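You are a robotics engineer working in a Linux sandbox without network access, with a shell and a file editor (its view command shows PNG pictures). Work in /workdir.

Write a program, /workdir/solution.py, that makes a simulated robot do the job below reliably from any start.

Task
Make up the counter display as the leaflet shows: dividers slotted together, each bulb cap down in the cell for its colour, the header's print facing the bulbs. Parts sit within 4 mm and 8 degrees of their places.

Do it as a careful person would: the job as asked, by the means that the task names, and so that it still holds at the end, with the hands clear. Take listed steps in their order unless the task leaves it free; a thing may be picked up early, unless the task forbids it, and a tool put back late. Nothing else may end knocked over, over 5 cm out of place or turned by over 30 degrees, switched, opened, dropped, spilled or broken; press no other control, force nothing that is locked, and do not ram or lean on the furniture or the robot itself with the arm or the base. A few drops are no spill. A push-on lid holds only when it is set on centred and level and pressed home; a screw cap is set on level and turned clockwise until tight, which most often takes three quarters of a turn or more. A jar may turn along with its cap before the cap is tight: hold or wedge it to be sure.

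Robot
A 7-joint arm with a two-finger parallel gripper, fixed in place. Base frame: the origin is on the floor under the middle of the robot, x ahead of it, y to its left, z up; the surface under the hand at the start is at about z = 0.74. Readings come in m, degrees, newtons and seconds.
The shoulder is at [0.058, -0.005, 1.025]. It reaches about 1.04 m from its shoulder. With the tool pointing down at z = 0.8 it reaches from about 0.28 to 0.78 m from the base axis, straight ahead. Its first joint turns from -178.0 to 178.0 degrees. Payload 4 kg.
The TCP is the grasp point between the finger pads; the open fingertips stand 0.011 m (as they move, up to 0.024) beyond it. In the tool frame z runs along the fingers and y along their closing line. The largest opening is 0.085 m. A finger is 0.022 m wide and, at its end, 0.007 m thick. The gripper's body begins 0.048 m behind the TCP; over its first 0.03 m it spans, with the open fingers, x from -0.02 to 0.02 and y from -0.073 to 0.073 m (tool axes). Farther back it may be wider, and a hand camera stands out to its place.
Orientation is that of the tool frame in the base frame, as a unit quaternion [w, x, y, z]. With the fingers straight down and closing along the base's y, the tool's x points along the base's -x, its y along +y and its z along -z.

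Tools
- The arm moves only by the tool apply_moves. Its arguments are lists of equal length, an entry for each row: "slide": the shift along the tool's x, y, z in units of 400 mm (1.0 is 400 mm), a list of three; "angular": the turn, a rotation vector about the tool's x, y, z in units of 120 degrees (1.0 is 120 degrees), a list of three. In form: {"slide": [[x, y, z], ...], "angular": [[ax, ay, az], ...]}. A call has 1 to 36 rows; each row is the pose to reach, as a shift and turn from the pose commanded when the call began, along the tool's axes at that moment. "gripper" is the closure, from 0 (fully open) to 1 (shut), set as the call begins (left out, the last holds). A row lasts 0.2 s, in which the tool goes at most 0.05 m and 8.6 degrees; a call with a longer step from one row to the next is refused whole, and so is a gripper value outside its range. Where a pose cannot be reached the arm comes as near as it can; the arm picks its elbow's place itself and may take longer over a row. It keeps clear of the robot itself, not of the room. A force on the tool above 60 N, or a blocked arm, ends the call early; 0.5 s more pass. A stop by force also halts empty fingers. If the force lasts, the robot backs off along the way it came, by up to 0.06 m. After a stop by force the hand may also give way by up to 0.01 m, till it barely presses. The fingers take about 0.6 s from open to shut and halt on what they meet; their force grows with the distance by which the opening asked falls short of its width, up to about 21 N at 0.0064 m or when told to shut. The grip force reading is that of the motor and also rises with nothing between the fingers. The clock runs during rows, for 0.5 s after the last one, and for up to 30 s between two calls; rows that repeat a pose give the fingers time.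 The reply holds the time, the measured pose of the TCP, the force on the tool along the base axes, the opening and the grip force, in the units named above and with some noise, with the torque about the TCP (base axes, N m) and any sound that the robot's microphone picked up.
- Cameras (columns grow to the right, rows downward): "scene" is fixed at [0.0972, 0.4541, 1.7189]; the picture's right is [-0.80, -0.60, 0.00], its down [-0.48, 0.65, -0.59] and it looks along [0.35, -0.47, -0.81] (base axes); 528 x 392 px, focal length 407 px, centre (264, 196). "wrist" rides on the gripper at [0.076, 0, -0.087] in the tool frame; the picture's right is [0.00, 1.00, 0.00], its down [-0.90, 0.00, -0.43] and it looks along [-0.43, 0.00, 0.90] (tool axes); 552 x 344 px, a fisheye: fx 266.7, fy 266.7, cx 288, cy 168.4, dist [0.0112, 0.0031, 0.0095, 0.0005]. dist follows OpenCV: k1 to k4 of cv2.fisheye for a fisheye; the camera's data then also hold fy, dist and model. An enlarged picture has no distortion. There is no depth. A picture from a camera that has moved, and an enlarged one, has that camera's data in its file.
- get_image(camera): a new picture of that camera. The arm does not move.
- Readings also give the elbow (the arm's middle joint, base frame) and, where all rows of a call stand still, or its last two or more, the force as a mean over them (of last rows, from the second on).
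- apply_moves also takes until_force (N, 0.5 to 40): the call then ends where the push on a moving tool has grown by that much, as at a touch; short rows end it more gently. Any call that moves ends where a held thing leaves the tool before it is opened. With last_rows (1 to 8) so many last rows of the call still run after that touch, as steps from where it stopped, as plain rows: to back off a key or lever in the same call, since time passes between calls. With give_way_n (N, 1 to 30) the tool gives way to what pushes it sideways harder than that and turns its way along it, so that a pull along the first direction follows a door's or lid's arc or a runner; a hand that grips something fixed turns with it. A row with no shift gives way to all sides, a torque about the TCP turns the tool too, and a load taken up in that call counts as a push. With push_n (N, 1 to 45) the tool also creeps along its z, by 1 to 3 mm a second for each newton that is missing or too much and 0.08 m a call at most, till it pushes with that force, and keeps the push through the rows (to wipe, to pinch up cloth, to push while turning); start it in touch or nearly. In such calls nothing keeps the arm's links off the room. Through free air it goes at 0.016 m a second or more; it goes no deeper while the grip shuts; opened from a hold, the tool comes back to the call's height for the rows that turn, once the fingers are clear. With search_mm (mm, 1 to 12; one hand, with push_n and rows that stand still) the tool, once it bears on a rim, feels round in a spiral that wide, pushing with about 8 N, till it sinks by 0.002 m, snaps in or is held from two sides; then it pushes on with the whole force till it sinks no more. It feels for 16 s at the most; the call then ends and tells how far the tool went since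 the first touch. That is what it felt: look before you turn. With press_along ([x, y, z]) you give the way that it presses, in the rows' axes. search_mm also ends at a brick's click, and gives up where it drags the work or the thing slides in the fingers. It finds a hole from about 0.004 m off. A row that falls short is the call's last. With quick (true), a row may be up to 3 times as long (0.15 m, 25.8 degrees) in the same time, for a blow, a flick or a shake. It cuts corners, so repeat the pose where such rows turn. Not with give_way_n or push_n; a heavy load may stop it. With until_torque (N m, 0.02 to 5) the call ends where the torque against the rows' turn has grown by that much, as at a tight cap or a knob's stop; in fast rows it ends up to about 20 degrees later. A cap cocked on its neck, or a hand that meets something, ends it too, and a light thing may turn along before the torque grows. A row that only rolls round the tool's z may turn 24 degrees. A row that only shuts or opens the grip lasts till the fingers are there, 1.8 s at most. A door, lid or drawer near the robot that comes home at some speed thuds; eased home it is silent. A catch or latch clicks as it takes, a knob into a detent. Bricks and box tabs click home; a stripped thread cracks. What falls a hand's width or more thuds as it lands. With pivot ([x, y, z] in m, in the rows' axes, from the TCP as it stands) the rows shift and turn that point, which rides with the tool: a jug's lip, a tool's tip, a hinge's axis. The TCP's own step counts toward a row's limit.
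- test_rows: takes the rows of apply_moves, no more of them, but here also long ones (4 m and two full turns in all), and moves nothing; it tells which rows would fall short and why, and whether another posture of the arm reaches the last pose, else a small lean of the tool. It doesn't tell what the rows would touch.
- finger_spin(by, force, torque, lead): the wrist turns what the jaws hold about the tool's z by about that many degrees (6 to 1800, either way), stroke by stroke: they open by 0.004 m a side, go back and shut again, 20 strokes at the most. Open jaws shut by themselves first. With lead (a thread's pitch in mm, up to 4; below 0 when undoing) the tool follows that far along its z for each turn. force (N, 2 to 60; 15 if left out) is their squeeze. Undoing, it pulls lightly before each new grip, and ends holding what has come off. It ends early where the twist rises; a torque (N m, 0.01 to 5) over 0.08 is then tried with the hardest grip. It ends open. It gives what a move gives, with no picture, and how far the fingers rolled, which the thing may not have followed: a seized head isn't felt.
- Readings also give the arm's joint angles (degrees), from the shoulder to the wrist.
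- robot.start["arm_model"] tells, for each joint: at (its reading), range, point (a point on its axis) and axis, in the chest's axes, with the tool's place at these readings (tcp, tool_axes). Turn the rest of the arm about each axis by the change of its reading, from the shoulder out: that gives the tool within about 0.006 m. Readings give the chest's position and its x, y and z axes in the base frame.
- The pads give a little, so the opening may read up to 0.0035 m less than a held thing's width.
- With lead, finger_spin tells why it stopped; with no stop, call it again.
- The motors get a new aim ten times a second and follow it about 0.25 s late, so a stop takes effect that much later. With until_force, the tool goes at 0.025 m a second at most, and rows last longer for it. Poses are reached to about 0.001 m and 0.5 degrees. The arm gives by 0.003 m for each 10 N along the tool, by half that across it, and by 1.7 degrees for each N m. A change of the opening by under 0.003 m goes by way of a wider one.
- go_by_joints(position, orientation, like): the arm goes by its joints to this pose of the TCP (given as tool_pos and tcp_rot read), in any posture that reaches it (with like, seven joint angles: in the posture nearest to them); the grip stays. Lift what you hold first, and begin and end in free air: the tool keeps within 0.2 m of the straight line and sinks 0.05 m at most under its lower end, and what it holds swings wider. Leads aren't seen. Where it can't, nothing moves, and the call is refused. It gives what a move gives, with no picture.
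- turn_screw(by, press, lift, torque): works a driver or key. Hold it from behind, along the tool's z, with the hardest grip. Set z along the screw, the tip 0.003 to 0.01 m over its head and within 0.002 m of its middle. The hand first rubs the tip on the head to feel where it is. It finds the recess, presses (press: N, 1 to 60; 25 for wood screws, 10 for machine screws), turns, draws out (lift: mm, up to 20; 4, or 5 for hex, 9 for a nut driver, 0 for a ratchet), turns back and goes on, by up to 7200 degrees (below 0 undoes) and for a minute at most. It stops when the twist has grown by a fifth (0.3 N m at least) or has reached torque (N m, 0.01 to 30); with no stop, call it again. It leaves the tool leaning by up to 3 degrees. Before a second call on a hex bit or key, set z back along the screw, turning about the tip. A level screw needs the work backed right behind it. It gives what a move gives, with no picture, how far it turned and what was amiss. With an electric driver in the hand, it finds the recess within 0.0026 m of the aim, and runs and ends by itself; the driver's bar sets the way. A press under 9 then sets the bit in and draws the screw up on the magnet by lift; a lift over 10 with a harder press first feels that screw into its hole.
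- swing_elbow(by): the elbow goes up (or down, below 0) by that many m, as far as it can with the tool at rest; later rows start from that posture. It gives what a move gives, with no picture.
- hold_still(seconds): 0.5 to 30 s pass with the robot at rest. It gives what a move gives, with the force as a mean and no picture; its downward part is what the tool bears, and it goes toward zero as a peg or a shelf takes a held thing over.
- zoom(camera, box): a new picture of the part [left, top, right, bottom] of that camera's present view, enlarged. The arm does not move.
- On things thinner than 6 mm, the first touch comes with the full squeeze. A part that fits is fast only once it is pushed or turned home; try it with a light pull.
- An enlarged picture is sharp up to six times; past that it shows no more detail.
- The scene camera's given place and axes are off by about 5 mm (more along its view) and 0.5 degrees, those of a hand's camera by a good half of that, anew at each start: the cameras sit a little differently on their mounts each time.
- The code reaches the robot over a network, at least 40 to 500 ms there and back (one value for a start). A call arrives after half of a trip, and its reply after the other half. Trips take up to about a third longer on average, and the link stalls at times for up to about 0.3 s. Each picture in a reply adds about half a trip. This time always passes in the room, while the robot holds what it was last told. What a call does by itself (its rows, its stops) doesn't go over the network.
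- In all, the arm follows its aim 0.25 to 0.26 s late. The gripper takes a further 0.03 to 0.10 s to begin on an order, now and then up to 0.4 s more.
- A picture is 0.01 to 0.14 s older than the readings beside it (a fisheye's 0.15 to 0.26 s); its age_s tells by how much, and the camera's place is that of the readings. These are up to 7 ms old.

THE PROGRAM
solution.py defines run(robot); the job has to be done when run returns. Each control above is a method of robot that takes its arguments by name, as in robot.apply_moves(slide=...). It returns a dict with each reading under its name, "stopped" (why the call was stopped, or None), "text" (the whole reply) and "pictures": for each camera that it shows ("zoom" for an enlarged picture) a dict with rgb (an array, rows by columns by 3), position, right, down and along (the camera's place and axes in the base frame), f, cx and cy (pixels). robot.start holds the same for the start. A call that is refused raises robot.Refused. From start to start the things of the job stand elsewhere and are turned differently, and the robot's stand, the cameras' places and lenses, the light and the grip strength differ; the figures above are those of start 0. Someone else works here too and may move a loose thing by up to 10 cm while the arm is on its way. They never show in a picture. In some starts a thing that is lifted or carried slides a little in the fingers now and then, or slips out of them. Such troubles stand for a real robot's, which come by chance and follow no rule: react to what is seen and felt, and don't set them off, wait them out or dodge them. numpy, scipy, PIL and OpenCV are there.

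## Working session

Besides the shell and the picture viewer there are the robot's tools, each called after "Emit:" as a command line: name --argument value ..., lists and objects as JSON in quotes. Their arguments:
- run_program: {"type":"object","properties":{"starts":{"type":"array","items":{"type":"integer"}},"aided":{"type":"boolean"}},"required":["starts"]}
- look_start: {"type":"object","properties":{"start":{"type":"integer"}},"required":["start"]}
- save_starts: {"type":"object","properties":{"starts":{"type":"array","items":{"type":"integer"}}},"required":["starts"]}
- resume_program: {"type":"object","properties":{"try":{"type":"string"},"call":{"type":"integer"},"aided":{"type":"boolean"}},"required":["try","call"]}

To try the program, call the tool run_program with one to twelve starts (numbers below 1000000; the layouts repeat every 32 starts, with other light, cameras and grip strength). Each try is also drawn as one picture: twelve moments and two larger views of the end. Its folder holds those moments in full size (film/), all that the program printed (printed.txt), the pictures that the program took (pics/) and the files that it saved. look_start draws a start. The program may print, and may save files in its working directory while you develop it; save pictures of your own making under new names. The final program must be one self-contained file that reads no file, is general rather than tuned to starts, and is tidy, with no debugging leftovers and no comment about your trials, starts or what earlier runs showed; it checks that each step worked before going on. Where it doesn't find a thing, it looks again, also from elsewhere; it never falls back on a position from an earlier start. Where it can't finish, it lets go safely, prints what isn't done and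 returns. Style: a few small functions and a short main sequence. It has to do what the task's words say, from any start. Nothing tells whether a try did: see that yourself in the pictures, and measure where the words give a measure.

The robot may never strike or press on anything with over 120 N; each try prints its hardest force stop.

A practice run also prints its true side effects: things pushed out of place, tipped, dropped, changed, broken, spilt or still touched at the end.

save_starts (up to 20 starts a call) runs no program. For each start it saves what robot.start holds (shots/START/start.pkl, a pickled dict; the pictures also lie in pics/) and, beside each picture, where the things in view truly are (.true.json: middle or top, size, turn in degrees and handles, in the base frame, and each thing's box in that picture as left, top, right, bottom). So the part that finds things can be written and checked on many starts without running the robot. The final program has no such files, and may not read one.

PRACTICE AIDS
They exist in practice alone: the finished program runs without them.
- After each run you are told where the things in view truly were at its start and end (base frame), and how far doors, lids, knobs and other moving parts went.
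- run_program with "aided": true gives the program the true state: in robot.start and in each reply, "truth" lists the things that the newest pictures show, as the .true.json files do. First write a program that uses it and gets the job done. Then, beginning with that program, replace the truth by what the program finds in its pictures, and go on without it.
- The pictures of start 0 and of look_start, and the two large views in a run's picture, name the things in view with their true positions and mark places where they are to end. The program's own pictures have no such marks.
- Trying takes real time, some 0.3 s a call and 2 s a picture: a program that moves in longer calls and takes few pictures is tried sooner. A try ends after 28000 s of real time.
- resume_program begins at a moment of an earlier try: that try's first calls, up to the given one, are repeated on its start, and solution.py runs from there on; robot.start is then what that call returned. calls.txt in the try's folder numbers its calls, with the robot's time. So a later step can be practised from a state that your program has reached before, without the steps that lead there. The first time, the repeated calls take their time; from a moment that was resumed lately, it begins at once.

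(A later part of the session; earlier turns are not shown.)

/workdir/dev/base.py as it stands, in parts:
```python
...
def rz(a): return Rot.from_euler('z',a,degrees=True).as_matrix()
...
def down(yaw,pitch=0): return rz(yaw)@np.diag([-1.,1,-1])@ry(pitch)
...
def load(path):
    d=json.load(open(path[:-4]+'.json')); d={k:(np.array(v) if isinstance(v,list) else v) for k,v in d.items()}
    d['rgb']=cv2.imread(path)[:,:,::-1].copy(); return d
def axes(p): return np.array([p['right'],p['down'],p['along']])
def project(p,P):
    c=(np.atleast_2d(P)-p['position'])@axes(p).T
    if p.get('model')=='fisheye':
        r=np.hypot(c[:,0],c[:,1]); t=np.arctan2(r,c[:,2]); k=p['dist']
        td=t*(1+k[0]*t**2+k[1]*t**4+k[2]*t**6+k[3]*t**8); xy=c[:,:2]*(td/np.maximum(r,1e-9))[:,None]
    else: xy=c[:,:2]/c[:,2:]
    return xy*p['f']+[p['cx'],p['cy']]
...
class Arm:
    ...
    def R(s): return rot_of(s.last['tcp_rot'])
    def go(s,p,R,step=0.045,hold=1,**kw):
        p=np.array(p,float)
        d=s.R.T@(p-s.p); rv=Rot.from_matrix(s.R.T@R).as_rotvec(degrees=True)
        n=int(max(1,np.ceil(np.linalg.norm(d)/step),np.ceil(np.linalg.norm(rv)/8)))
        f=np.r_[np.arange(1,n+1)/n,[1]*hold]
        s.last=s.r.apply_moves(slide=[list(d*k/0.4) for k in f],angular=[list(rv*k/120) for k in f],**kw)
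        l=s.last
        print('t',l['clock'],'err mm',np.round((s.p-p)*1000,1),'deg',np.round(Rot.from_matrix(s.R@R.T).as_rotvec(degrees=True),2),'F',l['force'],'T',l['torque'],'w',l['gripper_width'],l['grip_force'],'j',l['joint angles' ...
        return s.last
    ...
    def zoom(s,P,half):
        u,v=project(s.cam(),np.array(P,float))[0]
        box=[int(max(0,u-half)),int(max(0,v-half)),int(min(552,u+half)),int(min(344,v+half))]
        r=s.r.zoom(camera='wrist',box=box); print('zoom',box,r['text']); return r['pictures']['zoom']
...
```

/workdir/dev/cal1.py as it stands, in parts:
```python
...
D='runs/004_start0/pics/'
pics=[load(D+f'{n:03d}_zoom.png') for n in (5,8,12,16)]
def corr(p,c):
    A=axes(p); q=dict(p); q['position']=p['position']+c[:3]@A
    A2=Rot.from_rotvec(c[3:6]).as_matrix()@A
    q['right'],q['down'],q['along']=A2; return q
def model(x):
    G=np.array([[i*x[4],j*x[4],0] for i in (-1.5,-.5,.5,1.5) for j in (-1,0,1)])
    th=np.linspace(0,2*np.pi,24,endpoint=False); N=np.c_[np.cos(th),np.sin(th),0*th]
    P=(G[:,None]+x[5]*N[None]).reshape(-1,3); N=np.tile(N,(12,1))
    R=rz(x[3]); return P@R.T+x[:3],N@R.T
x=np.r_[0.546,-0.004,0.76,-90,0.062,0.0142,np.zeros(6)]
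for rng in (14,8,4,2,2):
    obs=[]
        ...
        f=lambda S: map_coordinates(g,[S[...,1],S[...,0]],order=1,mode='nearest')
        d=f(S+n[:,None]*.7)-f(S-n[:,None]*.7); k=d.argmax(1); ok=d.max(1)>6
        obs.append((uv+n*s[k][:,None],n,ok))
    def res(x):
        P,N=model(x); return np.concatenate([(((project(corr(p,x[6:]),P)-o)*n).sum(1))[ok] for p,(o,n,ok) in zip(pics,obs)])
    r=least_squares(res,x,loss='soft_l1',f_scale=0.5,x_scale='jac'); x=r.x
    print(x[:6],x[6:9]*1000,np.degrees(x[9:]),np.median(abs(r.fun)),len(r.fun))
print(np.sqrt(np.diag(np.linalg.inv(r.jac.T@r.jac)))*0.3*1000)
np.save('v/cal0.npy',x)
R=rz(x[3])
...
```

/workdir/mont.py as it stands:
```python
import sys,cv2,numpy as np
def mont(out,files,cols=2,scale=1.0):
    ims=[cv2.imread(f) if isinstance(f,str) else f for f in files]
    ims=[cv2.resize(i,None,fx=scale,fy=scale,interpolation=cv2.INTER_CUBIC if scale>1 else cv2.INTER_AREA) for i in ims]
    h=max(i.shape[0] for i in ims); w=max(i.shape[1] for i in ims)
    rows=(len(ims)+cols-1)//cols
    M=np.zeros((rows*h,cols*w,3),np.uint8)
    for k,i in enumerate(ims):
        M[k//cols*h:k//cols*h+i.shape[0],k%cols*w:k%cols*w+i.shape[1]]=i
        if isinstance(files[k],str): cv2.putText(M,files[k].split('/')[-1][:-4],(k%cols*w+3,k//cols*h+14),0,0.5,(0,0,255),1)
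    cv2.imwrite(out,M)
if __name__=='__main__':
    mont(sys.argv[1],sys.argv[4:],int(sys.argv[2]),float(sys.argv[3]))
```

```bash
cd /workdir && sed -i 's/G=np.array(\[\[i\*x\[4\],j\*x\[4\],0\]/G=np.array([[i*.062,j*.062,0]/; s/^print(np.sqrt.*$//' dev/cal1.py && sed -i 's/return np.concatenate(\[(((project/return np.concatenate([x[4:5]-.062,x[11:]*20]+[(((project/' dev/cal1.py && python3 dev/cal1.py
```

```text
[  0.5473  -0.0043   0.7629 -89.1519   0.062    0.0132] [-2.2771  3.839  -2.6016] [ 0.1682 -0.2652  0.5324] 0.4365944903384257 1154
[  0.5473  -0.0043   0.7633 -88.4779   0.062    0.0136] [-1.906   3.8404 -2.5194] [ 0.1801 -0.3012  1.1957] 0.16208546238049376 1154
[  0.5473  -0.0043   0.7632 -88.4967   0.062    0.0136] [-1.9756  3.8199 -2.4375] [ 0.1803 -0.3103  1.1747] 0.18668725867807257 1154
[  0.5473  -0.0043   0.7632 -88.4977   0.062    0.0136] [-1.9697  3.8271 -2.4457] [ 0.1791 -0.3091  1.1741] 0.196929985067686 1154
[  0.5473  -0.0043   0.7632 -88.4804   0.062    0.0136] [-1.9673  3.8288 -2.4474] [ 0.1791 -0.3114  1.1915] 0.1979503659897428 1154
back wall top corner [ 69.3173  34.6259 393.2033] [-72.942   39.7799 383.3111]
notch mouth [-125.327   -32.113    39.4115] [-125.2846  -23.4613   39.6077]
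notch throat [-125.266   -29.7678   35.9736] [-125.249   -26.0359   35.9701]
0.784
24 [[-128.9, 103.7], [-128.9, 99.3], [-128.8, 99.1], [-128.8, 96.4], [-121.8, 103.7], [-125.8, 96.2], [-121.8, 96.2]]
26 [[132.8, 97.7], [132.8, 93.3], [132.8, 93.0], [132.8, 90.5], [125.8, 97.8], [130.0, 90.2], [125.3, 90.2]]
19 [[-132.1, -28.9], [-129.3, -28.9]]
0.786
24 [[-128.8, 103.7], [-128.8, 99.4], [-128.7, 99.2], [-128.7, 96.4], [-121.8, 103.7], [-125.8, 96.2], [-121.7, 96.3]]
26 [[132.7, 97.7], [132.7, 93.3], [132.7, 93.0], [132.6, 90.5], [125.8, 97.7], [129.9, 90.2], [125.3, 90.2]]
19 [[-132.1, -29.0], [-129.3, -29.0]]
[[-128.9112  107.216    58.    ]
 [-128.9201  103.8256   58.    ]]
[[133.0129 101.2081  58.    ]
 [133.0054  97.7825  58.    ]]
[[-102.6517  -91.9166   46.    ]
 [-102.8196  -95.451    46.    ]]
30 [0.5516 0.0258 0.9513] 504.6
36 [0.4292 0.163  0.9677] 504.3
38 [0.4292 0.163  0.9677] 1776.3
31 [0.5515 0.0259 0.9514] 1514.9
32 [0.5515 0.0259 0.9512] 1765.5
long top end [0.5875 0.0989 0.8692] [0.6271 0.4327 0.7755] [0.5859 0.4339 0.7738] [0.5856 0.1811 0.7766]
short [0.4607 0.2146 0.7742] [0.4602 0.3972 0.7737]
rail hdr [0.6673 0.2325 0.7725] rail [0.5343 0.2317 0.759 ]
base [0.4439 0.2315 0.748 ]
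```

```bash
cd /workdir && python3 - <<'EOF'
s=open('dev/cal1.py').read()
s=s.replace("for n in (5,8,12,16)]","for n in (5,8,12,16)]+[load('runs/003_start0/pics/'+n+'.png') for n in ('008_zoom','011_zoom','018_wrist','006_wrist')]")
s=s.replace("ok=d.max(1)>6","ok=(d.max(1)>6)&(uv>3).all(1)&(uv<[g.shape[1]-4,g.shape[0]-4]).all(1)")
s=s.replace("[x[4:5]-.062,x[11:]*20]","[x[4:5]-.062]").replace("(14,8,4,2,2)","(12,8,4,4,2,2,2)").replace("x_scale='jac'","x_scale=1e-3")
s=s.replace("np.save(","""for p,(o,n,ok) in zip(pics,obs):
    P,N=model(x); e=((project(corr(p,x[6:]),P)-o)*n).sum(1); print(ok.sum(),np.median(e[ok]),np.median(abs(e[ok])),np.linalg.lstsq(n[ok],e[ok],rcond=None)[0])
np.save(""")
open('dev/cal1.py','w').write(s)
EOF
python3 dev/cal1.py
```

```text
[  0.5473  -0.0042   0.7614 -89.9234   0.062    0.0133] [-1.4331  2.9257 -1.3451] [ 0.2774 -0.0027 -0.1968] 0.3418369719133866 2113
[  0.5473  -0.0042   0.7618 -89.902    0.062    0.0135] [-1.1913  3.1204 -1.1387] [ 0.2458  0.0328 -0.1877] 0.1947173726032039 2113
[  0.5473  -0.0042   0.7618 -89.9007   0.062    0.0136] [-1.1809  3.1274 -1.1274] [ 0.2445  0.0345 -0.1851] 0.19851780290207477 2113
[  0.5473  -0.0042   0.7618 -89.9008   0.062    0.0136] [-1.1778  3.1036 -1.1356] [ 0.249   0.0351 -0.1855] 0.19979318259106638 2113
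[  0.5473  -0.0042   0.7618 -89.9013   0.062    0.0136] [-1.1795  3.1087 -1.131 ] [ 0.2479  0.0349 -0.1857] 0.19972760475418033 2113
[  0.5473  -0.0042   0.7618 -89.901    0.062    0.0136] [-1.1765  3.0993 -1.1372] [ 0.2499  0.0354 -0.1858] 0.1999326149432603 2113
[  0.5473  -0.0042   0.7618 -89.9015   0.062    0.0136] [-1.1771  3.1031 -1.132 ] [ 0.249   0.0354 -0.1858] 0.19969614366509486 2113
288 -0.09975281239323572 0.10191254823862742 [ 0.0127 -0.1183]
288 -0.003602514002281766 0.19973160061508521 [-0.2696  0.007 ]
288 -0.09936391578788853 0.2017157676413666 [0.2938 0.1463]
288 -0.005026765145763279 0.1981649033556127 [-0.14   -0.1932]
288 0.09735964464807642 0.10297550933150684 [-0.1289 -0.0107]
96 0.0034071608072624507 0.19522290730671096 [ 0.1849 -0.0026]
288 0.2992137064086532 0.29929859636924805 [0.0713 0.1199]
288 0.14920355282907904 0.3979160245917124 [0.3645 0.3771]
back wall top corner [ 68.4309  36.3374 388.9585] [-75.1685  36.2288 390.478 ]
notch mouth [-124.1767  -35.2604   39.5265] [-124.1383  -26.6746   39.663 ]
notch throat [-124.1259  -32.9542   36.0966] [-124.1134  -29.251    36.0591]
0.784
24 [[-130.9, 100.5], [-130.9, 96.1], [-130.8, 95.9], [-130.9, 93.2], [-124.0, 100.5], [-127.9, 93.0], [-123.9, 93.0]]
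26 [[130.7, 100.4], [130.6, 96.0], [130.6, 95.7], [130.6, 93.2], [123.7, 100.4], [127.9, 92.9], [123.2, 92.9]]
19 [[-130.9, -31.8], [-128.1, -31.8]]
0.786
24 [[-130.8, 100.5], [-130.9, 96.1], [-130.8, 95.9], [-130.8, 93.2], [-123.9, 100.5], [-127.9, 93.0], [-123.9, 93.1]]
26 [[130.5, 100.4], [130.5, 96.0], [130.5, 95.7], [130.5, 93.3], [123.7, 100.4], [127.8, 93.0], [123.2, 93.0]]
19 [[-130.9, -31.9], [-128.1, -31.9]]
[[-130.9617  103.9003   58.    ]
 [-130.9695  100.5346   58.    ]]
[[130.8798 103.8325  58.    ]
 [130.8722 100.4323  58.    ]]
[[-102.1667  -91.4684   46.    ]
 [-102.3352  -94.9916   46.    ]]
30 [0.5509 0.0265 0.9499] 504.6
36 [0.4289 0.1639 0.9663] 504.3
38 [0.4289 0.1639 0.9663] 1776.3
31 [0.5508 0.0266 0.95  ] 1514.9
32 [0.5508 0.0266 0.9499] 1765.5
long top end [0.5862 0.0979 0.8686] [0.6313 0.4332 0.7732] [0.59   0.4355 0.772 ] [0.5844 0.1814 0.774 ]
short [0.4598 0.2171 0.7741] [0.4629 0.4009 0.7735]
rail hdr [0.6671 0.2311 0.7692] rail [0.5337 0.2331 0.7574]
base [0.4431 0.2345 0.7482]
```

```bash
cd /workdir && sed -i "s/'chest position','chest axes')\])/'chest position','chest axes') and 'joints allow' not in x])/" dev/base.py && cat > solution.py <<'EOF'
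import sys; sys.path.insert(0,'/workdir/dev')
from base import *
def run(robot):
    a=Arm(robot); sc=robot.start['pictures']['scene']
    def sz(P,half):
        u,v=project(sc,np.array(P,float))[0]
        r=robot.zoom(camera='scene',box=[int(u-half*1.35),int(v-half),int(u+half*1.35),int(v+half)]); print([ (t['name'],t['centre'],t['yaw'],t['tilt']) for t in r['truth']] if isinstance(r['truth'],list) else r['truth'])
    sz([0.47,-0.3,0.76],30); sz([0.8,0,0.85],40)
    print(robot.test_rows(slide=[[-1.2,0,0]],angular=[[0,0,0]]))
    # tool square to the scene camera's view
    al=sc['along']; 
    p=np.array([0.5,0.0,1.0])
    ray=p+[0,0,0.05]-sc['position']; ray/=np.linalg.norm(ray)
    h=np.cross(ray,[0,0,1.]); h/=np.linalg.norm(h)
    a.go(p,down(60))
    z=-h if h[0]<0 else h
    z=z*np.sign(z[0])
    y=np.cross(z,-ray); R=np.c_[-ray,y,z]
    a.go([0.6,0.15,1.05],down(120))
    p=np.array([0.62,0.2,1.08]); 
    ray=p-0.08*z-sc['position']; ray/=np.linalg.norm(ray); z=np.cross(ray,[0,0,1.]); z/=np.linalg.norm(z); z*=np.sign(z[0]); y=np.cross(z,-ray); R=np.c_[-ray,y,z]
    a.go(p,R); sz(p-0.1*z,60)
    a.go(p,R,gripper=0.8,hold=4); sz(p-0.1*z,60); robot.get_image(camera='wrist')
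    a.go(p,R@rz(90)); sz(p-0.1*z,60)
    for g in (0.2,0.4,0.5,0.6,0.7,0.9,1.0):
        print(g,end=' ');a.go(a.p,a.R,gripper=g,hold=3)
    sz(p-0.1*z,60)
EOF
```

```text
(no output)
```

Emit:
run_program --starts '[0]' --aided true

```text
start 0: the program ran to its end; ended at 37 s after 20 calls; force stops 0; side effects: none; picture: runs/006_start0/film.png
truly, at the start (base frame, m): display tray middle [0.551, -0.004, 0.769], turned -90.0 degrees; long divider middle [0.588, 0.308, 0.761], turned -91.0 degrees; long divider middle [0.63, 0.307, 0.761], turned -91.0 degrees; short divider middle [0.462, 0.311, 0.761], turned -91.0 degrees; short divider middle [0.504, 0.31, 0.761], turned -91.0 degrees; short divider middle [0.546, 0.309, 0.761], turned -91.0 degrees; header card middle [0.669, 0.306, 0.823], turned -91.0 degrees; yellow party bulb middle [0.586, -0.468, 0.776], turned -158.0 degrees; blue party bulb middle [0.653, -0.403, 0.776], turned -90.0 degrees; green party bulb middle [0.306, -0.331, 0.776], turned -177.0 degrees; red party bulb middle [0.327, -0.252, 0.776], turned -65.0 degrees; blue party bulb middle [0.475, -0.336, 0.78], turned -90.0 degrees; green party bulb middle [0.369, -0.408, 0.776], turned 4.0 degrees; red party bulb middle [0.475, -0.212, 0.78], turned -90.0 degrees; yellow party bulb middle [0.351, -0.102, 0.776], turned 152.0 degrees; green party bulb middle [0.639, -0.277, 0.776], turned 79.0 degrees
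truly, at the end (base frame, m): display tray middle [0.551, -0.004, 0.769], turned -90.0 degrees; long divider middle [0.588, 0.308, 0.761], turned -91.0 degrees; long divider middle [0.63, 0.307, 0.761], turned -91.0 degrees; short divider middle [0.462, 0.311, 0.761], turned -91.0 degrees; short divider middle [0.504, 0.31, 0.761], turned -91.0 degrees; short divider middle [0.546, 0.309, 0.761], turned -91.0 degrees; header card middle [0.669, 0.306, 0.823], turned -91.0 degrees; yellow party bulb middle [0.586, -0.468, 0.776], turned -158.0 degrees; blue party bulb middle [0.653, -0.403, 0.776], turned -90.0 degrees; green party bulb middle [0.306, -0.331, 0.776], turned -177.0 degrees; red party bulb middle [0.327, -0.252, 0.776], turned -65.0 degrees; blue party bulb middle [0.475, -0.336, 0.78], turned -90.0 degrees; green party bulb middle [0.369, -0.408, 0.776], turned 4.0 degrees; red party bulb middle [0.475, -0.212, 0.78], turned -90.0 degrees; yellow party bulb middle [0.351, -0.102, 0.776], turned 152.0 degrees; red party bulb middle [0.413, -0.212, 0.78], turned -90.0 degrees
 [0.327, -0.252, 0.776], -65.0, 0), ('blue party bulb', [0.475, -0.336, 0.78], -90.0, 0), ('green party bulb', [0.369, -0.408, 0.776], 4.0, 0), ('red party bulb', [0.475, -0.212, 0.78], -90.0, 0), ('yellow party bulb', [0.351, -0.102, 0.776], 152.0, 0), ('green party bulb', [0.639, -0.277, 0.776], 79.0, 0)]
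0.2 t 24.8 err mm [ 0.1 -0.2 -0.1] deg [-0.04 -0.15  0.02] F [0.2, -0.2, -0.3] T [0.01, -0.01, -0.01] w 0.0684 0.0 j [-50.4, 94.4, -103.2, 115.1, 119.0, 15.9, -78.3] None ['mean force: [0.08, -0.13, 0.1]']
0.4 t 26.7 err mm [0. 0. 0.] deg [0. 0. 0.] F [-0.4, 0.5, 0.0] T [0.0, -0.02, 0.0] w 0.0513 0.0 j [-50.4, 94.4, -103.2, 115.1, 119.0, 15.9, -78.3] None ['mean force: [0.18, 0.17, -0.04]']
0.5 t 28.7 err mm [0. 0. 0.] deg [0. 0. 0.] F [0.1, 0.3, 0.6] T [0.02, 0.04, 0.0] w 0.0421 0.0 j [-50.4, 94.4, -103.2, 115.1, 119.0, 15.9, -78.3] None ['mean force: [-0.15, -0.2, -0.07]']
0.6 t 30.6 err mm [0. 0. 0.] deg [0. 0. 0.] F [-0.5, -0.4, 0.5] T [-0.03, 0.03, 0.03] w 0.0341 0.1 j [-50.4, 94.4, -103.2, 115.1, 119.0, 15.9, -78.3] None ['mean force: [-0.01, -0.24, -0.1]']
0.7 t 32.5 err mm [0. 0. 0.] deg [0. 0. 0.] F [0.6, 0.1, 0.4] T [0.01, 0.03, 0.02] w 0.0252 0.0 j [-50.4, 94.4, -103.2, 115.1, 119.0, 15.9, -78.3] None ['mean force: [-0.27, -0.14, -0.01]']
0.9 t 34.4 err mm [0. 0. 0.] deg [0. 0. 0.] F [0.8, 0.6, 0.5] T [-0.01, 0.0, 0.01] w 0.0086 0.0 j [-50.4, 94.4, -103.2, 115.1, 119.0, 15.9, -78.3] None ['mean force: [0.2, 0.2, 0.0]']
1.0 t 36.4 err mm [0. 0. 0.] deg [0. 0. 0.] F [0.2, 0.2, -0.3] T [-0.01, 0.01, -0.03] w 0.0 15.5 j [-50.4, 94.4, -103.2, 115.1, 119.0, 15.9, -78.3] None ['mean force: [-0.2, 0.02, 0.0]']
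[('display tray', [0.551, -0.004, 0.769], -90.0, 0), ('long divider', [0.588, 0.308, 0.761], -91.0, 0), ('long divider', [0.63, 0.307, 0.761], -91.0, 0), ('short divider', [0.462, 0.311, 0.761], -91.0, 0), ('short divider', [0.504, 0.31, 0.761], -91.0, 0), ('short divider', [0.546, 0.309, 0.761], -91.0, 0), ('header card', [0.669, 0.306, 0.823], -91.0, 2), ('yellow party bulb', [0.586, -0.468, 0.776], -158.0, 0), ('blue party bulb', [0.653, -0.403, 0.776], -90.0, 0), ('green party bulb', [0.306, -0.331, 0.776], -177.0, 0), ('red party bulb', [0.327, -0.252, 0.776], -65.0, 0), ('blue party bulb', [0.475, -0.336, 0.78], -90.0, 0), ('green party bulb', [0.369, -0.408, 0.776], 4.0, 0), ('red party bulb', [0.475, -0.212, 0.78], -90.0, 0), ('yellow party bulb', [0.351, -0.102, 0.776], 152.0, 0), ('green party bulb', [0.639, -0.277, 0.776], 79.0, 0)]
```

```bash
cd /workdir && sed -n 1,3p runs/006_start0/printed.txt | cut -c1-900; F=($(ls runs/006_start0/pics/*zoom.png)); python3 mont.py v/a.png 2 1.4 ${F[@]:2:4}; for f in ${F[@]:2:4}; do cat ${f%.png}.json; echo; done; ls runs/006_start0/pics
```

```text
[('display tray', [0.551, -0.004, 0.769], -90.0, 0), ('long divider', [0.588, 0.308, 0.761], -91.0, 0), ('long divider', [0.63, 0.307, 0.761], -91.0, 0), ('short divider', [0.462, 0.311, 0.761], -91.0, 0), ('short divider', [0.504, 0.31, 0.761], -91.0, 0), ('short divider', [0.546, 0.309, 0.761], -91.0, 0), ('header card', [0.669, 0.306, 0.823], -91.0, 2), ('yellow party bulb', [0.586, -0.468, 0.776], -158.0, 0), ('blue party bulb', [0.653, -0.403, 0.776], -90.0, 0), ('green party bulb', [0.306, -0.331, 0.776], -177.0, 0), ('red party bulb', [0.327, -0.252, 0.776], -65.0, 0), ('blue party bulb', [0.475, -0.336, 0.78], -90.0, 0), ('green party bulb', [0.369, -0.408, 0.776], 4.0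, 0), ('red party bulb', [0.475, -0.212, 0.78], -90.0, 0), ('yellow party bulb', [0.351, -0.102, 0.776], 152.0, 0), ('green party bulb', [0.639, -0.277, 0.776], 79.0, 0)]
[('display tray', [0.551, -0.004, 0.769], -90.0, 0), ('long divider', [0.588, 0.308, 0.761], -91.0, 0), ('long divider', [0.63, 0.307, 0.761], -91.0, 0), ('short divider', [0.462, 0.311, 0.761], -91.0, 0), ('short divider', [0.504, 0.31, 0.761], -91.0, 0), ('short divider', [0.546, 0.309, 0.761], -91.0, 0), ('header card', [0.669, 0.306, 0.823], -91.0, 2), ('yellow party bulb', [0.586, -0.468, 0.776], -158.0, 0), ('blue party bulb', [0.653, -0.403, 0.776], -90.0, 0), ('green party bulb', [0.306, -0.331, 0.776], -177.0, 0), ('red party bulb', [0.327, -0.252, 0.776], -65.0, 0), ('blue party bulb', [0.475, -0.336, 0.78], -90.0, 0), ('green party bulb', [0.369, -0.408, 0.776], 4.0, 0), ('red party bulb', [0.475, -0.212, 0.78], -90.0, 0), ('yellow party bulb', [0.351, -0.102, 0.776], 152.0, 0), ('green party bulb', [0.639, -0.277, 0.776], 79.0, 0)]
{'stopped': None, 'text': 'would fall short: row 1 (row 1: joint 4 at its end (1 is at the shoulder); short by 0.279 m and 0.0 degrees; no clear posture reaches the last pose from here)', 'would fall short': 'row 1 (row 1: joint 4 at its end (1 is at the shoulder); short by 0.279 m and 0.0 degrees; no clear posture reaches the last pose from here)', 'truth': [{'name': 'display tray', 'centre': [0.551, -0.004, 0.769], 'size': [0.262, 0.201, 0.058], 'yaw': -90.0, 'tilt': 0, 'foot_top_z': [0.74, 0.798]}, {'name': 'long divider', 'centre': [0.588, 0.308, 0.761], 'size': [0.254, 0.003, 0.026], 'yaw': -91.0, 'tilt': 0, 'foot_top_z': [0.748, 0.774]}, {'name': 'long divider', 'centre': [0.63, 0.307, 0.761], 'size': [0.254, 0.003, 0.026], 'yaw': -91.0, 'tilt': 0, 'foot_top_z':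 [0.748, 0.774]}, {'name': 'short divider', 'centre': [0.462, 0.311, 0.761], 'size': [0.184, 0.003, 0.026], 'yaw': -91.0, 
{"position": [0.0972, 0.4541, 1.7189], "right": [-0.8011, -0.5985, 0.0], "down": [-0.4825, 0.6459, -0.5917], "along": [0.3541, -0.474, -0.8062], "f": 1326.9, "cx": 537.8, "cy": 300.3, "age_s": 0.134}
{"position": [0.0972, 0.4541, 1.7189], "right": [-0.8011, -0.5985, 0.0], "down": [-0.4825, 0.6459, -0.5917], "along": [0.3541, -0.474, -0.8062], "f": 1326.9, "cx": 537.8, "cy": 300.3, "age_s": 0.115}
{"position": [0.0972, 0.4541, 1.7189], "right": [-0.8011, -0.5985, 0.0], "down": [-0.4825, 0.6459, -0.5917], "along": [0.3541, -0.474, -0.8062], "f": 1326.9, "cx": 537.8, "cy": 300.3, "age_s": 0.118}
{"position": [0.0972, 0.4541, 1.7189], "right": [-0.8011, -0.5985, 0.0], "down": [-0.4825, 0.6459, -0.5917], "along": [0.3541, -0.474, -0.8062], "f": 1326.9, "cx": 537.8, "cy": 300.3, "age_s": 0.111}
000_scene.json
000_scene.png
000_wrist.json
000_wrist.png
001_zoom.json
001_zoom.png
002_zoom.json
002_zoom.png
009_zoom.json
009_zoom.png
011_zoom.json
011_zoom.png
012_wrist.json
012_wrist.png
015_zoom.json
015_zoom.png
025_zoom.json
025_zoom.png
```

View /workdir/v/a.png

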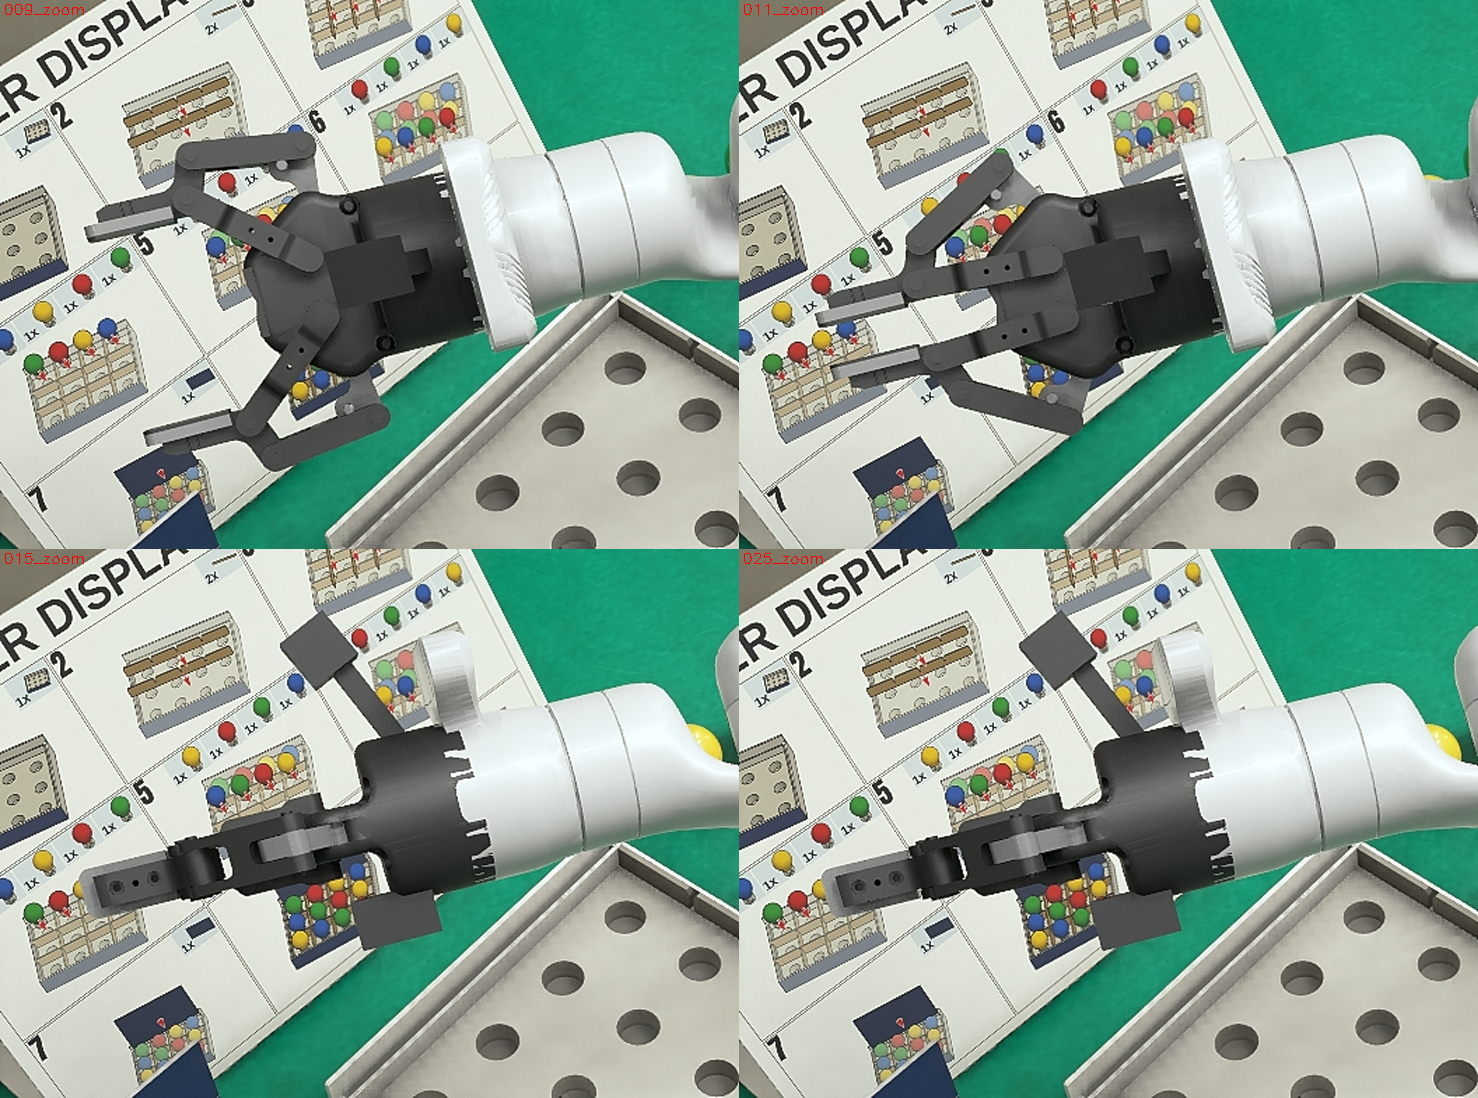

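```bash
cd /workdir && cat > dev/reach.py <<'EOF'
import sys; sys.path.insert(0,'/workdir/dev')
from base import *
S=np.array([0.06,0,1.025]); U,F,L=0.4208,0.3143,0.3096
def truth(s):
    T={}
    for c in ('scene','wrist'):
        for t in json.load(open(f'/workdir/shots/{s}/pics/000_{c}.true.json'))['things']: T[(t['name'],tuple(t['centre']))]=t
    return list(T.values())
def reach(p,z,dmax=0.728):
    W=p-L*z; v=W-S; d=np.linalg.norm(v)
    if d>dmax or d<0.27: return False
    e=v/d; up=np.array([0,0,1.])-e*e[2]; up/=np.linalg.norm(up)
    a=(U*U-F*F+d*d)/(2*d); E=S+a*e+np.sqrt(U*U-a*a)*up
    return np.degrees(np.arccos((W-E)@z/F))<114
def runs(v):
    v=list(v)
    return '-' if not v else f'{v[0]}..{v[-1]}'
if __name__=='__main__':
  for s in range(32):
    T=truth(s); tr=[t for t in T if 'tray' in t['name']][0]; h=[t for t in T if 'header' in t['name']][0]
    Rh=rz(h['yaw']); Rt=rz(tr['yaw']); hc=np.array(h['centre']); tc=np.array(tr['centre']); tc[:2]-=Rt[:2,1]*0.0039
    out=f"{s:2d} rel {((tr['yaw']-h['yaw']+180)%360-180):5.0f} d {np.linalg.norm((hc-S)[:2]):.2f} {np.linalg.norm((tc-S)[:2]):.2f} "
    for off in (0,0.06,0.11):
        pk=[];pl=[]
        for p in range(-60,95,5):
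            z=-np.array([np.sin(np.radians(p)),0,np.cos(np.radians(p))])
            if all(reach(np.r_[hc[:2],0.89+dz]+Rh@[off,0,0],Rh@z) for dz in (0,0.035)): pk.append(p)
            if all(reach(np.r_[tc[:2],0.886+dz]+Rt@[off,0.098,0],Rt@z) for dz in (0,0.065)): pl.append(p)
        both=sorted(set(pk)&set(pl),key=abs)
        out+=f"| H{int(off*1000)} {runs(pk):8s} {runs(pl):8s} {str(both[0]) if both else 'NONE':4s}"
    for k,off in ((0.081,0),(0.039,0.095),(0.039,-0.095),(0.123,0)):
        pk=[p for p in range(-60,65,5) if all(reach(np.r_[hc[:2],0.785+dz]+Rh@[off,-k,0],Rh@-np.array([np.sin(np.radians(p)),0,np.cos(np.radians(p))])) for dz in (0,0.03))]
        out+=f" | {runs(pk):8s}"
    print(out)
EOF
python3 dev/reach.py
```

```text
 0 rel     1 d 0.68 0.49 | H0 -5..90   -60..90  0   | H60 -15..90  -60..80  0   | H110 -30..90  -60..65  0    | -35..60  | -45..60  | -5..60   | -45..60 
 1 rel   -11 d 0.83 0.55 | H0 65..80   -20..90  65  | H60 55..90   -35..90  55  | H110 45..90   -55..90  45   | 15..60   | 15..60   | 55..60   | 5..60   
 2 rel   -20 d 0.78 0.52 | H0 -        -45..90  NONE| H60 -        -60..90  NONE| H110 -        -60..90  NONE | -5..60   | 0..60    | 35..60   | -20..60 
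 3 rel    98 d 0.62 0.39 | H0 -20..90  -40..45  0   | H60 -30..90  -50..35  0   | H110 -40..90  -60..30  0    | -35..60  | -50..60  | -10..60  | -40..60 
 4 rel    21 d 0.65 0.45 | H0 -10..90  -60..90  0   | H60 -25..90  -60..80  0   | H110 -35..90  -60..70  0    | -30..60  | -45..60  | -5..60   | -35..60 
 5 rel    -4 d 0.69 0.41 | H0 0..90    -60..90  0   | H60 -15..90  -60..90  0   | H110 -25..90  -60..90  0    | -30..60  | -40..60  | 0..60    | -35..60 
 6 rel     7 d 0.75 0.52 | H0 15..90   -40..90  15  | H60 5..90    -55..90  5   | H110 -5..90   -60..90  0    | -5..60   | -15..60  | 20..60   | -10..60 
 7 rel    -9 d 0.60 0.37 | H0 -60..90  -60..85  0   | H60 -60..90  -60..75  0   | H110 -60..90  -60..65  0    | -60..60  | -60..60  | -50..60  | -60..60 
 8 rel    22 d 0.68 0.50 | H0 0..90    -60..90  0   | H60 -15..90  -60..90  0   | H110 -25..90  -60..85  0    | -15..60  | -30..60  | 5..60    | -20..60 
 9 rel     4 d 0.74 0.47 | H0 20..90   -60..90  20  | H60 10..90   -60..80  10  | H110 0..90    -60..65  0    | -15..60  | -25..60  | 15..60   | -25..60 
10 rel   -96 d 0.75 0.43 | H0 25..90   -45..30  25  | H60 15..90   -50..20  15  | H110 10..90   -60..15  10   | -15..60  | -20..60  | 15..60   | -25..60 
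11 rel     0 d 0.58 0.43 | H0 -35..90  -60..90  0   | H60 -50..90  -60..80  0   | H110 -60..90  -60..70  0    | -55..60  | -60..60  | -30..60  | -55..60 
12 rel    37 d 0.73 0.50 | H0 10..90   -60..70  10  | H60 0..90    -60..50  0   | H110 -10..90  -60..35  0    | -5..60   | -20..60  | 15..60   | -10..60 
13 rel    17 d 0.56 0.38 | H0 -30..90  -60..90  0   | H60 -40..90  -60..90  0   | H110 -45..90  -60..90  0    | -40..60  | -55..60  | -20..60  | -40..60 
14 rel    69 d 0.79 0.56 | H0 -        -60..20  NONE| H60 -        -60..10  NONE| H110 -        -60..0   NONE | 0..60    | -        | -        | -25..60 
15 rel    22 d 0.56 0.45 | H0 -30..90  -60..85  0   | H60 -40..90  -60..75  0   | H110 -50..90  -60..60  0    | -45..60  | -60..60  | -25..60  | -45..60 
16 rel   -90 d 0.75 0.47 | H0 25..90   -35..40  25  | H60 15..90   -45..30  15  | H110 5..90    -50..20  5    | -10..60  | -15..60  | 20..60   | -20..60 
17 rel   -14 d 0.55 0.42 | H0 -60..90  -60..85  0   | H60 -60..90  -60..75  0   | H110 -60..90  -60..65  0    | -60..60  | -60..60  | -50..60  | -60..60 
18 rel    87 d 0.68 0.57 | H0 -5..90   -60..20  0   | H60 -20..90  -60..10  0   | H110 -35..90  -60..0   0    | -45..60  | -55..60  | -10..60  | -50..60 
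19 rel  -106 d 0.61 0.39 | H0 -30..90  -45..25  0   | H60 -45..90  -55..15  0   | H110 -55..90  -60..10  0    | -50..60  | -60..60  | -25..60  | -55..60 
20 rel   -98 d 0.67 0.38 | H0 -5..90   -55..20  0   | H60 -20..90  -60..10  0   | H110 -30..90  -60..5   0    | -25..60  | -40..60  | 0..60    | -35..60 
21 rel    92 d 0.63 0.37 | H0 -15..90  -35..50  0   | H60 -30..90  -45..40  0   | H110 -40..90  -60..30  0    | -35..60  | -50..60  | -10..60  | -40..60 
22 rel    86 d 0.71 0.37 | H0 10..90   -25..50  10  | H60 0..90    -35..40  0   | H110 -10..85  -40..35  0    | -40..60  | -50..60  | -5..60   | -55..60 
23 rel  -172 d 0.71 0.38 | H0 5..90    -60..90  5   | H60 -5..90   -60..75  0   | H110 -15..90  -50..65  0    | -15..60  | -25..60  | 10..60   | -20..60 
24 rel   -15 d 0.81 0.57 | H0 55..90   -15..90  55  | H60 50..90   -35..90  50  | H110 40..90   -60..90  40   | 10..60   | 5..60    | 40..60   | -5..60  
25 rel     2 d 0.72 0.39 | H0 10..90   -60..90  10  | H60 0..90    -60..90  0   | H110 -10..90  -60..90  0    | -10..60  | -20..60  | 15..60   | -15..60 
26 rel   154 d 0.76 0.52 | H0 -        -60..90  NONE| H60 -        -60..85  NONE| H110 -        -60..75  NONE | -40..60  | -25..5   | 15..55   | -60..60 
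27 rel   103 d 0.78 0.55 | H0 20..90   -60..20  20  | H60 10..90   -60..5   NONE| H110 0..90    -60..0   0    | 5..60    | -5..60   | 30..60   | 0..60   
28 rel   -88 d 0.72 0.58 | H0 15..90   -15..90  15  | H60 5..90    -25..55  5   | H110 -5..90   -35..45  0    | -25..60  | -30..60  | 10..60   | -35..60 
29 rel    14 d 0.71 0.48 | H0 10..90   -60..90  10  | H60 -5..90   -60..90  0   | H110 -15..90  -60..75  0    | -15..60  | -25..60  | 10..60   | -20..60 
30 rel  -104 d 0.79 0.60 | H0 45..90   -20..90  45  | H60 35..90   -30..55  35  | H110 30..90   -35..40  30   | 5..60    | 0..60    | 35..60   | -10..60 
31 rel    18 d 0.55 0.36 | H0 -30..90  -60..90  0   | H60 -40..90  -60..90  0   | H110 -50..90  -60..80  0    | -45..60  | -60..60  | -25..60  | -45..60 
```

```bash
cd /workdir && cat > dev/div1.py <<'EOF'
import sys; sys.path.insert(0,'/workdir/dev')
from base import *
from scipy.optimize import least_squares
from scipy.ndimage import map_coordinates, gaussian_filter
c=np.load('v/cal0.npy')[6:]
def corr(p,c):
    A=axes(p); q=dict(p); q['position']=p['position']+c[:3]@A
    q['right'],q['down'],q['along']=Rot.from_rotvec(c[3:6]).as_matrix()@A; return q
pics=[corr(load(f),c) for f in ('runs/004_start0/pics/030_zoom.png','runs/004_start0/pics/036_zoom.png','runs/003_start0/pics/019_zoom.png')]
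for x0,L,t in (((.462,.311,.774),.184,.003),((.504,.31,.774),.184,.003),((.546,.309,.774),.184,.003),((.588,.308,.774),.254,.003),((.63,.307,.774),.254,.003)):
    x=np.r_[x0,-91,t,L]
    def model(x):
        s=np.linspace(-.47,.47,30)*L
        P=np.r_[np.c_[s,0*s+x[4]/2,0*s],np.c_[s,0*s-x[4]/2,0*s],[[x[5]/2,0,0],[-x[5]/2,0,0]]*3]
        N=np.r_[[[0,1,0]]*30,[[0,-1,0]]*30,[[1,0,0],[-1,0,0]]*3]; T=np.cross(N,[0,0,1])
        R=rz(x[3]); return P@R.T+x[:3],N@R.T,T@R.T
    for rng in (5,3,2,1.5):
        obs=[]
        for q in pics:
            P,N,T=model(x); uv=project(q,P); t_=project(q,P+T*1e-3)-uv; n=t_[:,::-1]*[1,-1]; n*=np.sign(((project(q,P+N*1e-3)-uv)*n).sum(1))[:,None]; n/=np.linalg.norm(n,axis=1)[:,None]
            g=gaussian_filter(q['rgb'][...,0].astype(float),0.7)
            s=np.arange(-rng,rng+.01,0.1); S=uv[:,None]+n[:,None]*s[None,:,None]
            f=lambda S: map_coordinates(g,[S[...,1],S[...,0]],order=1,mode='nearest')
            d=f(S-n[:,None]*.7)-f(S+n[:,None]*.7); k=d.argmax(1); ok=(d.max(1)>6)
            obs.append((uv+n*s[k][:,None],n,ok))
        def res(x):
            P,N,T=model(x); return np.concatenate([(((project(p,P)-o)*n).sum(1))[ok] for p,(o,n,ok) in zip(pics,obs)])
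        r=least_squares(res,x,loss='soft_l1',f_scale=0.5,x_scale=[1e-3,1e-3,1e-3,1,1e-3,1e-3]); x=r.x
    print(x,np.median(abs(r.fun)),len(r.fun))
EOF
python3 dev/div1.py
```

```text
[  0.4613   0.309    0.7742 -91.2093   0.0026   0.1835] 0.2914062236861049 198
[  0.5033   0.3082   0.7742 -91.2204   0.0027   0.1837] 0.18242296406604513 198
[  0.5453   0.3074   0.7741 -91.222    0.0027   0.1835] 0.10599419244848324 198
[  0.5872   0.3072   0.7742 -91.2366   0.0027   0.252 ] 0.11455694420694754 191
[  0.6292   0.3062   0.7743 -91.2404   0.0028   0.2516] 0.19311586370382433 186
```

```bash
cd /workdir && cat > solution.py <<'EOF'
import sys; sys.path.insert(0,'/workdir/dev')
from base import *
def run(robot):
    a=Arm(robot); sc=robot.start['pictures']['scene']
    def sz(P,half):
        u,v=project(sc,np.array(P,float))[0]
        r=robot.zoom(camera='scene',box=[int(u-half*1.35),int(v-half),int(u+half*1.35),int(v+half)]); tr(r)
    def tr(r): print('   TRUTH',[(t['name'][:5],t['centre'],t['yaw'],t['tilt']) for t in r['truth'] if 'bulb' not in t['name']])
    O=np.array([0.5473,-0.0042,0]); Rt=rz(-89.9); Rr=rz(-91.23); U=np.array([0,0,1.])
    def rack(k): return np.array([0.5877,0.3081,0])+Rr@[0,0.042*(k-3),0]
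    def card(tip,Rc,roll,yawtool,put,ztip,name,lift=0.06):
        # tool closes across the card; roll leans it toward the card's front
        Rv=down(yawtool); R=Rot.from_rotvec(Rc[:,0]*np.radians(roll)).as_matrix()@Rv
        p=tip-0.024*R[:,2]
        print('==',name)
        a.go(np.r_[a.p[:2],1.0],a.R)
        a.go(np.r_[(p-R[:,2]*0.1)[:2],1.0],R,gripper=0.8)
        a.go(p-R[:,2]*0.03,R); a.go(p,R,step=0.01,until_force=5); a.go(p,R)
        a.go(a.p,a.R,gripper=1,hold=4); sz(tip,50); robot.get_image(camera='wrist')
        for k in range(4): a.go(a.p+U*(0.003 if ztip<0.8 else 0.007),a.R)
        a.go(a.p+U*0.03,a.R); sz(tip,50); a.zoom(a.p+a.R@[0.05,0,0.02],60)
        a.go(np.r_[a.p[:2],0.9 if ztip<0.8 else 1.0],a.R,) if roll==0 else a.go(np.r_[a.p[:2]-0.03*Rc[:2,1],0.9 if ztip<0.8 else 1.0],a.R)
        a.go(np.r_[a.p[:2],0.98 if ztip<0.8 else 1.04],a.R)
        q,yaw=put; Rq=down(yaw); pq=q+U*0.024
        a.go(np.r_[pq[:2],a.p[2]],Rq); h=0.03 if ztip<0.8 else 0.065
        a.go(pq+U*h,Rq); a.go(pq+U*h,Rq); sz(q,50); a.zoom(a.p+a.R@[0.05,0,0.02],60)
        a.go(pq-U*0.002,Rq,step=0.004,until_force=6); sz(q,50)
        a.go(a.p,a.R,gripper=0.85,hold=3); a.go(a.p+U*0.1,a.R); sz(q,50)
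    card(rack(3)+U*0.763,Rr,0,88.77,(O+Rt@[0,0.031,0.777],90.1),0.777,'long1')
    card(rack(4)+U*0.764,Rr,19,88.77,(O+Rt@[0,-0.031,0.778],90.1),0.777,'long2')
    for k in (2,1,0):
        card(rack(k)+U*0.763,Rr,0,88.77,(O+Rt@[0.062*(k-1),0,0.777],180.1),0.777,'short')
    card(rack(5)+Rr@[0,-0.0005,0]+U*0.884,Rr,16,88.77,(O+Rt@[0,0.0982,0.880],90.1),0.88,'header')
EOF
```

```text
(no output)
```

Emit:
run_program --starts '[0]' --aided true

```text
start 0: the program ran to its end; ended at 250 s after 162 calls; force stops 0; side effects: none; picture: runs/007_start0/film.png
truly, at the start (base frame, m): display tray middle [0.551, -0.004, 0.769], turned -90.0 degrees; long divider middle [0.588, 0.308, 0.761], turned -91.0 degrees; long divider middle [0.63, 0.307, 0.761], turned -91.0 degrees; short divider middle [0.462, 0.311, 0.761], turned -91.0 degrees; short divider middle [0.504, 0.31, 0.761], turned -91.0 degrees; short divider middle [0.546, 0.309, 0.761], turned -91.0 degrees; header card middle [0.669, 0.306, 0.823], turned -91.0 degrees; yellow party bulb middle [0.586, -0.468, 0.776], turned -158.0 degrees; blue party bulb middle [0.653, -0.403, 0.776], turned -90.0 degrees; green party bulb middle [0.306, -0.331, 0.776], turned -177.0 degrees; red party bulb middle [0.327, -0.252, 0.776], turned -65.0 degrees; blue party bulb middle [0.475, -0.336, 0.78], turned -90.0 degrees; green party bulb middle [0.369, -0.408, 0.776], turned 4.0 degrees; red party bulb middle [0.475, -0.212, 0.78], turned -90.0 degrees; yellow party bulb middle [0.351, -0.102, 0.776], turned 152.0 degrees; green party bulb middle [0.639, -0.277, 0.776], turned 79.0 degrees
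truly, at the end (base frame, m): display tray middle [0.551, -0.004, 0.769], turned -90.0 degrees; long divider middle [0.579, -0.004, 0.775], turned -90.0 degrees; long divider middle [0.517, -0.004, 0.775], turned -90.0 degrees; short divider middle [0.549, 0.058, 0.775], turned 0.0 degrees; short divider middle [0.548, -0.004, 0.775], turned 0.0 degrees; short divider middle [0.548, -0.066, 0.775], turned 0.0 degrees; header card middle [0.646, -0.005, 0.819], turned -90.0 degrees; yellow party bulb middle [0.586, -0.468, 0.776], turned -158.0 degrees; blue party bulb middle [0.653, -0.403, 0.776], turned -90.0 degrees; green party bulb middle [0.306, -0.331, 0.776], turned -177.0 degrees; red party bulb middle [0.327, -0.252, 0.776], turned -65.0 degrees; blue party bulb middle [0.475, -0.336, 0.78], turned -90.0 degrees; red party bulb middle [0.475, -0.212, 0.78], turned -90.0 degrees; yellow party bulb middle [0.351, -0.102, 0.776], turned 152.0 degrees; green party bulb middle [0.639, -0.277, 0.776], turned 79.0 degrees; red party bulb middle [0.413, -0.212, 0.78], turned -90.0 degrees
, ('short', [0.548, -0.066, 0.775], 0.0, 1), ('heade', [0.688, 0.306, 0.881], -92.0, 16)]
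zoom [228, 53, 348, 173] 4.24 times; it has an f, cx and cy of its own
t 232.1 err mm [-0.   0.2 -0.2] deg [-0.08  0.24 -0.01] F [0.2, -0.3, -0.2] T [-0.01, 0.01, 0.0] w 0.0025 15.3 j [33.0, 39.4, 2.0, 60.3, 7.9, 67.0, -125.4] None []
t 233.4 err mm [0.5 0.1 0.8] deg [ 0.09 -0.23 -0.07] F [-1.6, -0.4, -1.2] T [0.0, 0.0, 0.02] w 0.0025 15.5 j [33.0, 38.7, 2.2, 54.0, 7.4, 73.7, -124.3] None []
t 235.9 err mm [ 2.6 -0.3 -0.4] deg [0.08 0.08 0.06] F [-0.1, -1.0, -0.7] T [-0.01, -0.01, 0.03] w 0.0025 15.5 j [-0.8, 40.7, -0.5, 48.2, 0.2, 91.2, -89.4] None []
t 237.4 err mm [-1.3 -0.2  0.3] deg [0.08 0.08 0.06] F [0.5, -1.0, 0.5] T [0.0, 0.0, -0.02] w 0.0025 15.1 j [-0.7, 41.1, -0.2, 60.5, 0.1, 78.5, -89.3] None []
t 238.8 err mm [ 0.5 -0.2  0.1] deg [0.08 0.08 0.06] F [0.2, 0.1, 0.1] T [0.02, 0.0, 0.0] w 0.0025 15.5 j [-0.7, 41.4, -0.2, 59.9, 0.0, 78.7, -89.3] None []
   TRUTH [('displ', [0.551, -0.004, 0.769], -90.0, 0), ('long ', [0.579, -0.004, 0.775], -90.0, 0), ('long ', [0.517, -0.004, 0.775], -90.0, 0), ('short', [0.549, 0.058, 0.775], 0.0, 0), ('short', [0.548, -0.004, 0.775], 0.0, 0), ('short', [0.548, -0.066, 0.775], 0.0, 1), ('heade', [0.646, -0.004, 0.883], -90.0, 0)]
zoom [228, 53, 348, 173] 4.24 times; it has an f, cx and cy of its own
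t 244.6 err mm [ 0.5 -0.7  2.6] deg [-0.16 -0.32  0.06] F [0.3, -1.9, 5.5] T [0.05, 0.03, 0.03] w 0.0025 15.9 j [-0.4, 43.8, 0.3, 67.5, 0.0, 68.3, -89.2] None []
   TRUTH [('displ', [0.551, -0.004, 0.769], -90.0, 0), ('long ', [0.579, -0.004, 0.775], -90.0, 0), ('long ', [0.517, -0.004, 0.775], -90.0, 0), ('short', [0.549, 0.058, 0.775], 0.0, 0), ('short', [0.548, -0.004, 0.775], 0.0, 0), ('short', [0.548, -0.066, 0.775], 0.0, 1), ('heade', [0.646, -0.005, 0.819], -90.0, 0)]
t 247.6 err mm [-0.2  0.   0.1] deg [0. 0. 0.] F [-0.1, 0.3, 0.1] T [0.01, 0.02, -0.01] w 0.0129 0.1 j [-0.4, 43.8, 0.3, 67.5, -0.1, 68.4, -89.2] None ['mean force: [0.27, -0.25, 0.1]']
t 249.4 err mm [-1.4  0.6 -2.3] deg [-0.08 -0.08 -0.  ] F [0.1, 0.4, 0.0] T [-0.01, 0.01, -0.01] w 0.0129 0.0 j [0.0, 39.9, 1.1, 56.7, -0.5, 83.1, -89.0] None []
   TRUTH [('displ', [0.551, -0.004, 0.769], -90.0, 0), ('long ', [0.579, -0.004, 0.775], -90.0, 0), ('long ', [0.517, -0.004, 0.775], -90.0, 0), ('short', [0.549, 0.058, 0.775], 0.0, 0), ('short', [0.548, -0.004, 0.775], 0.0, 0), ('short', [0.548, -0.066, 0.775], 0.0, 1), ('heade', [0.646, -0.005, 0.819], -90.0, 0)]
```

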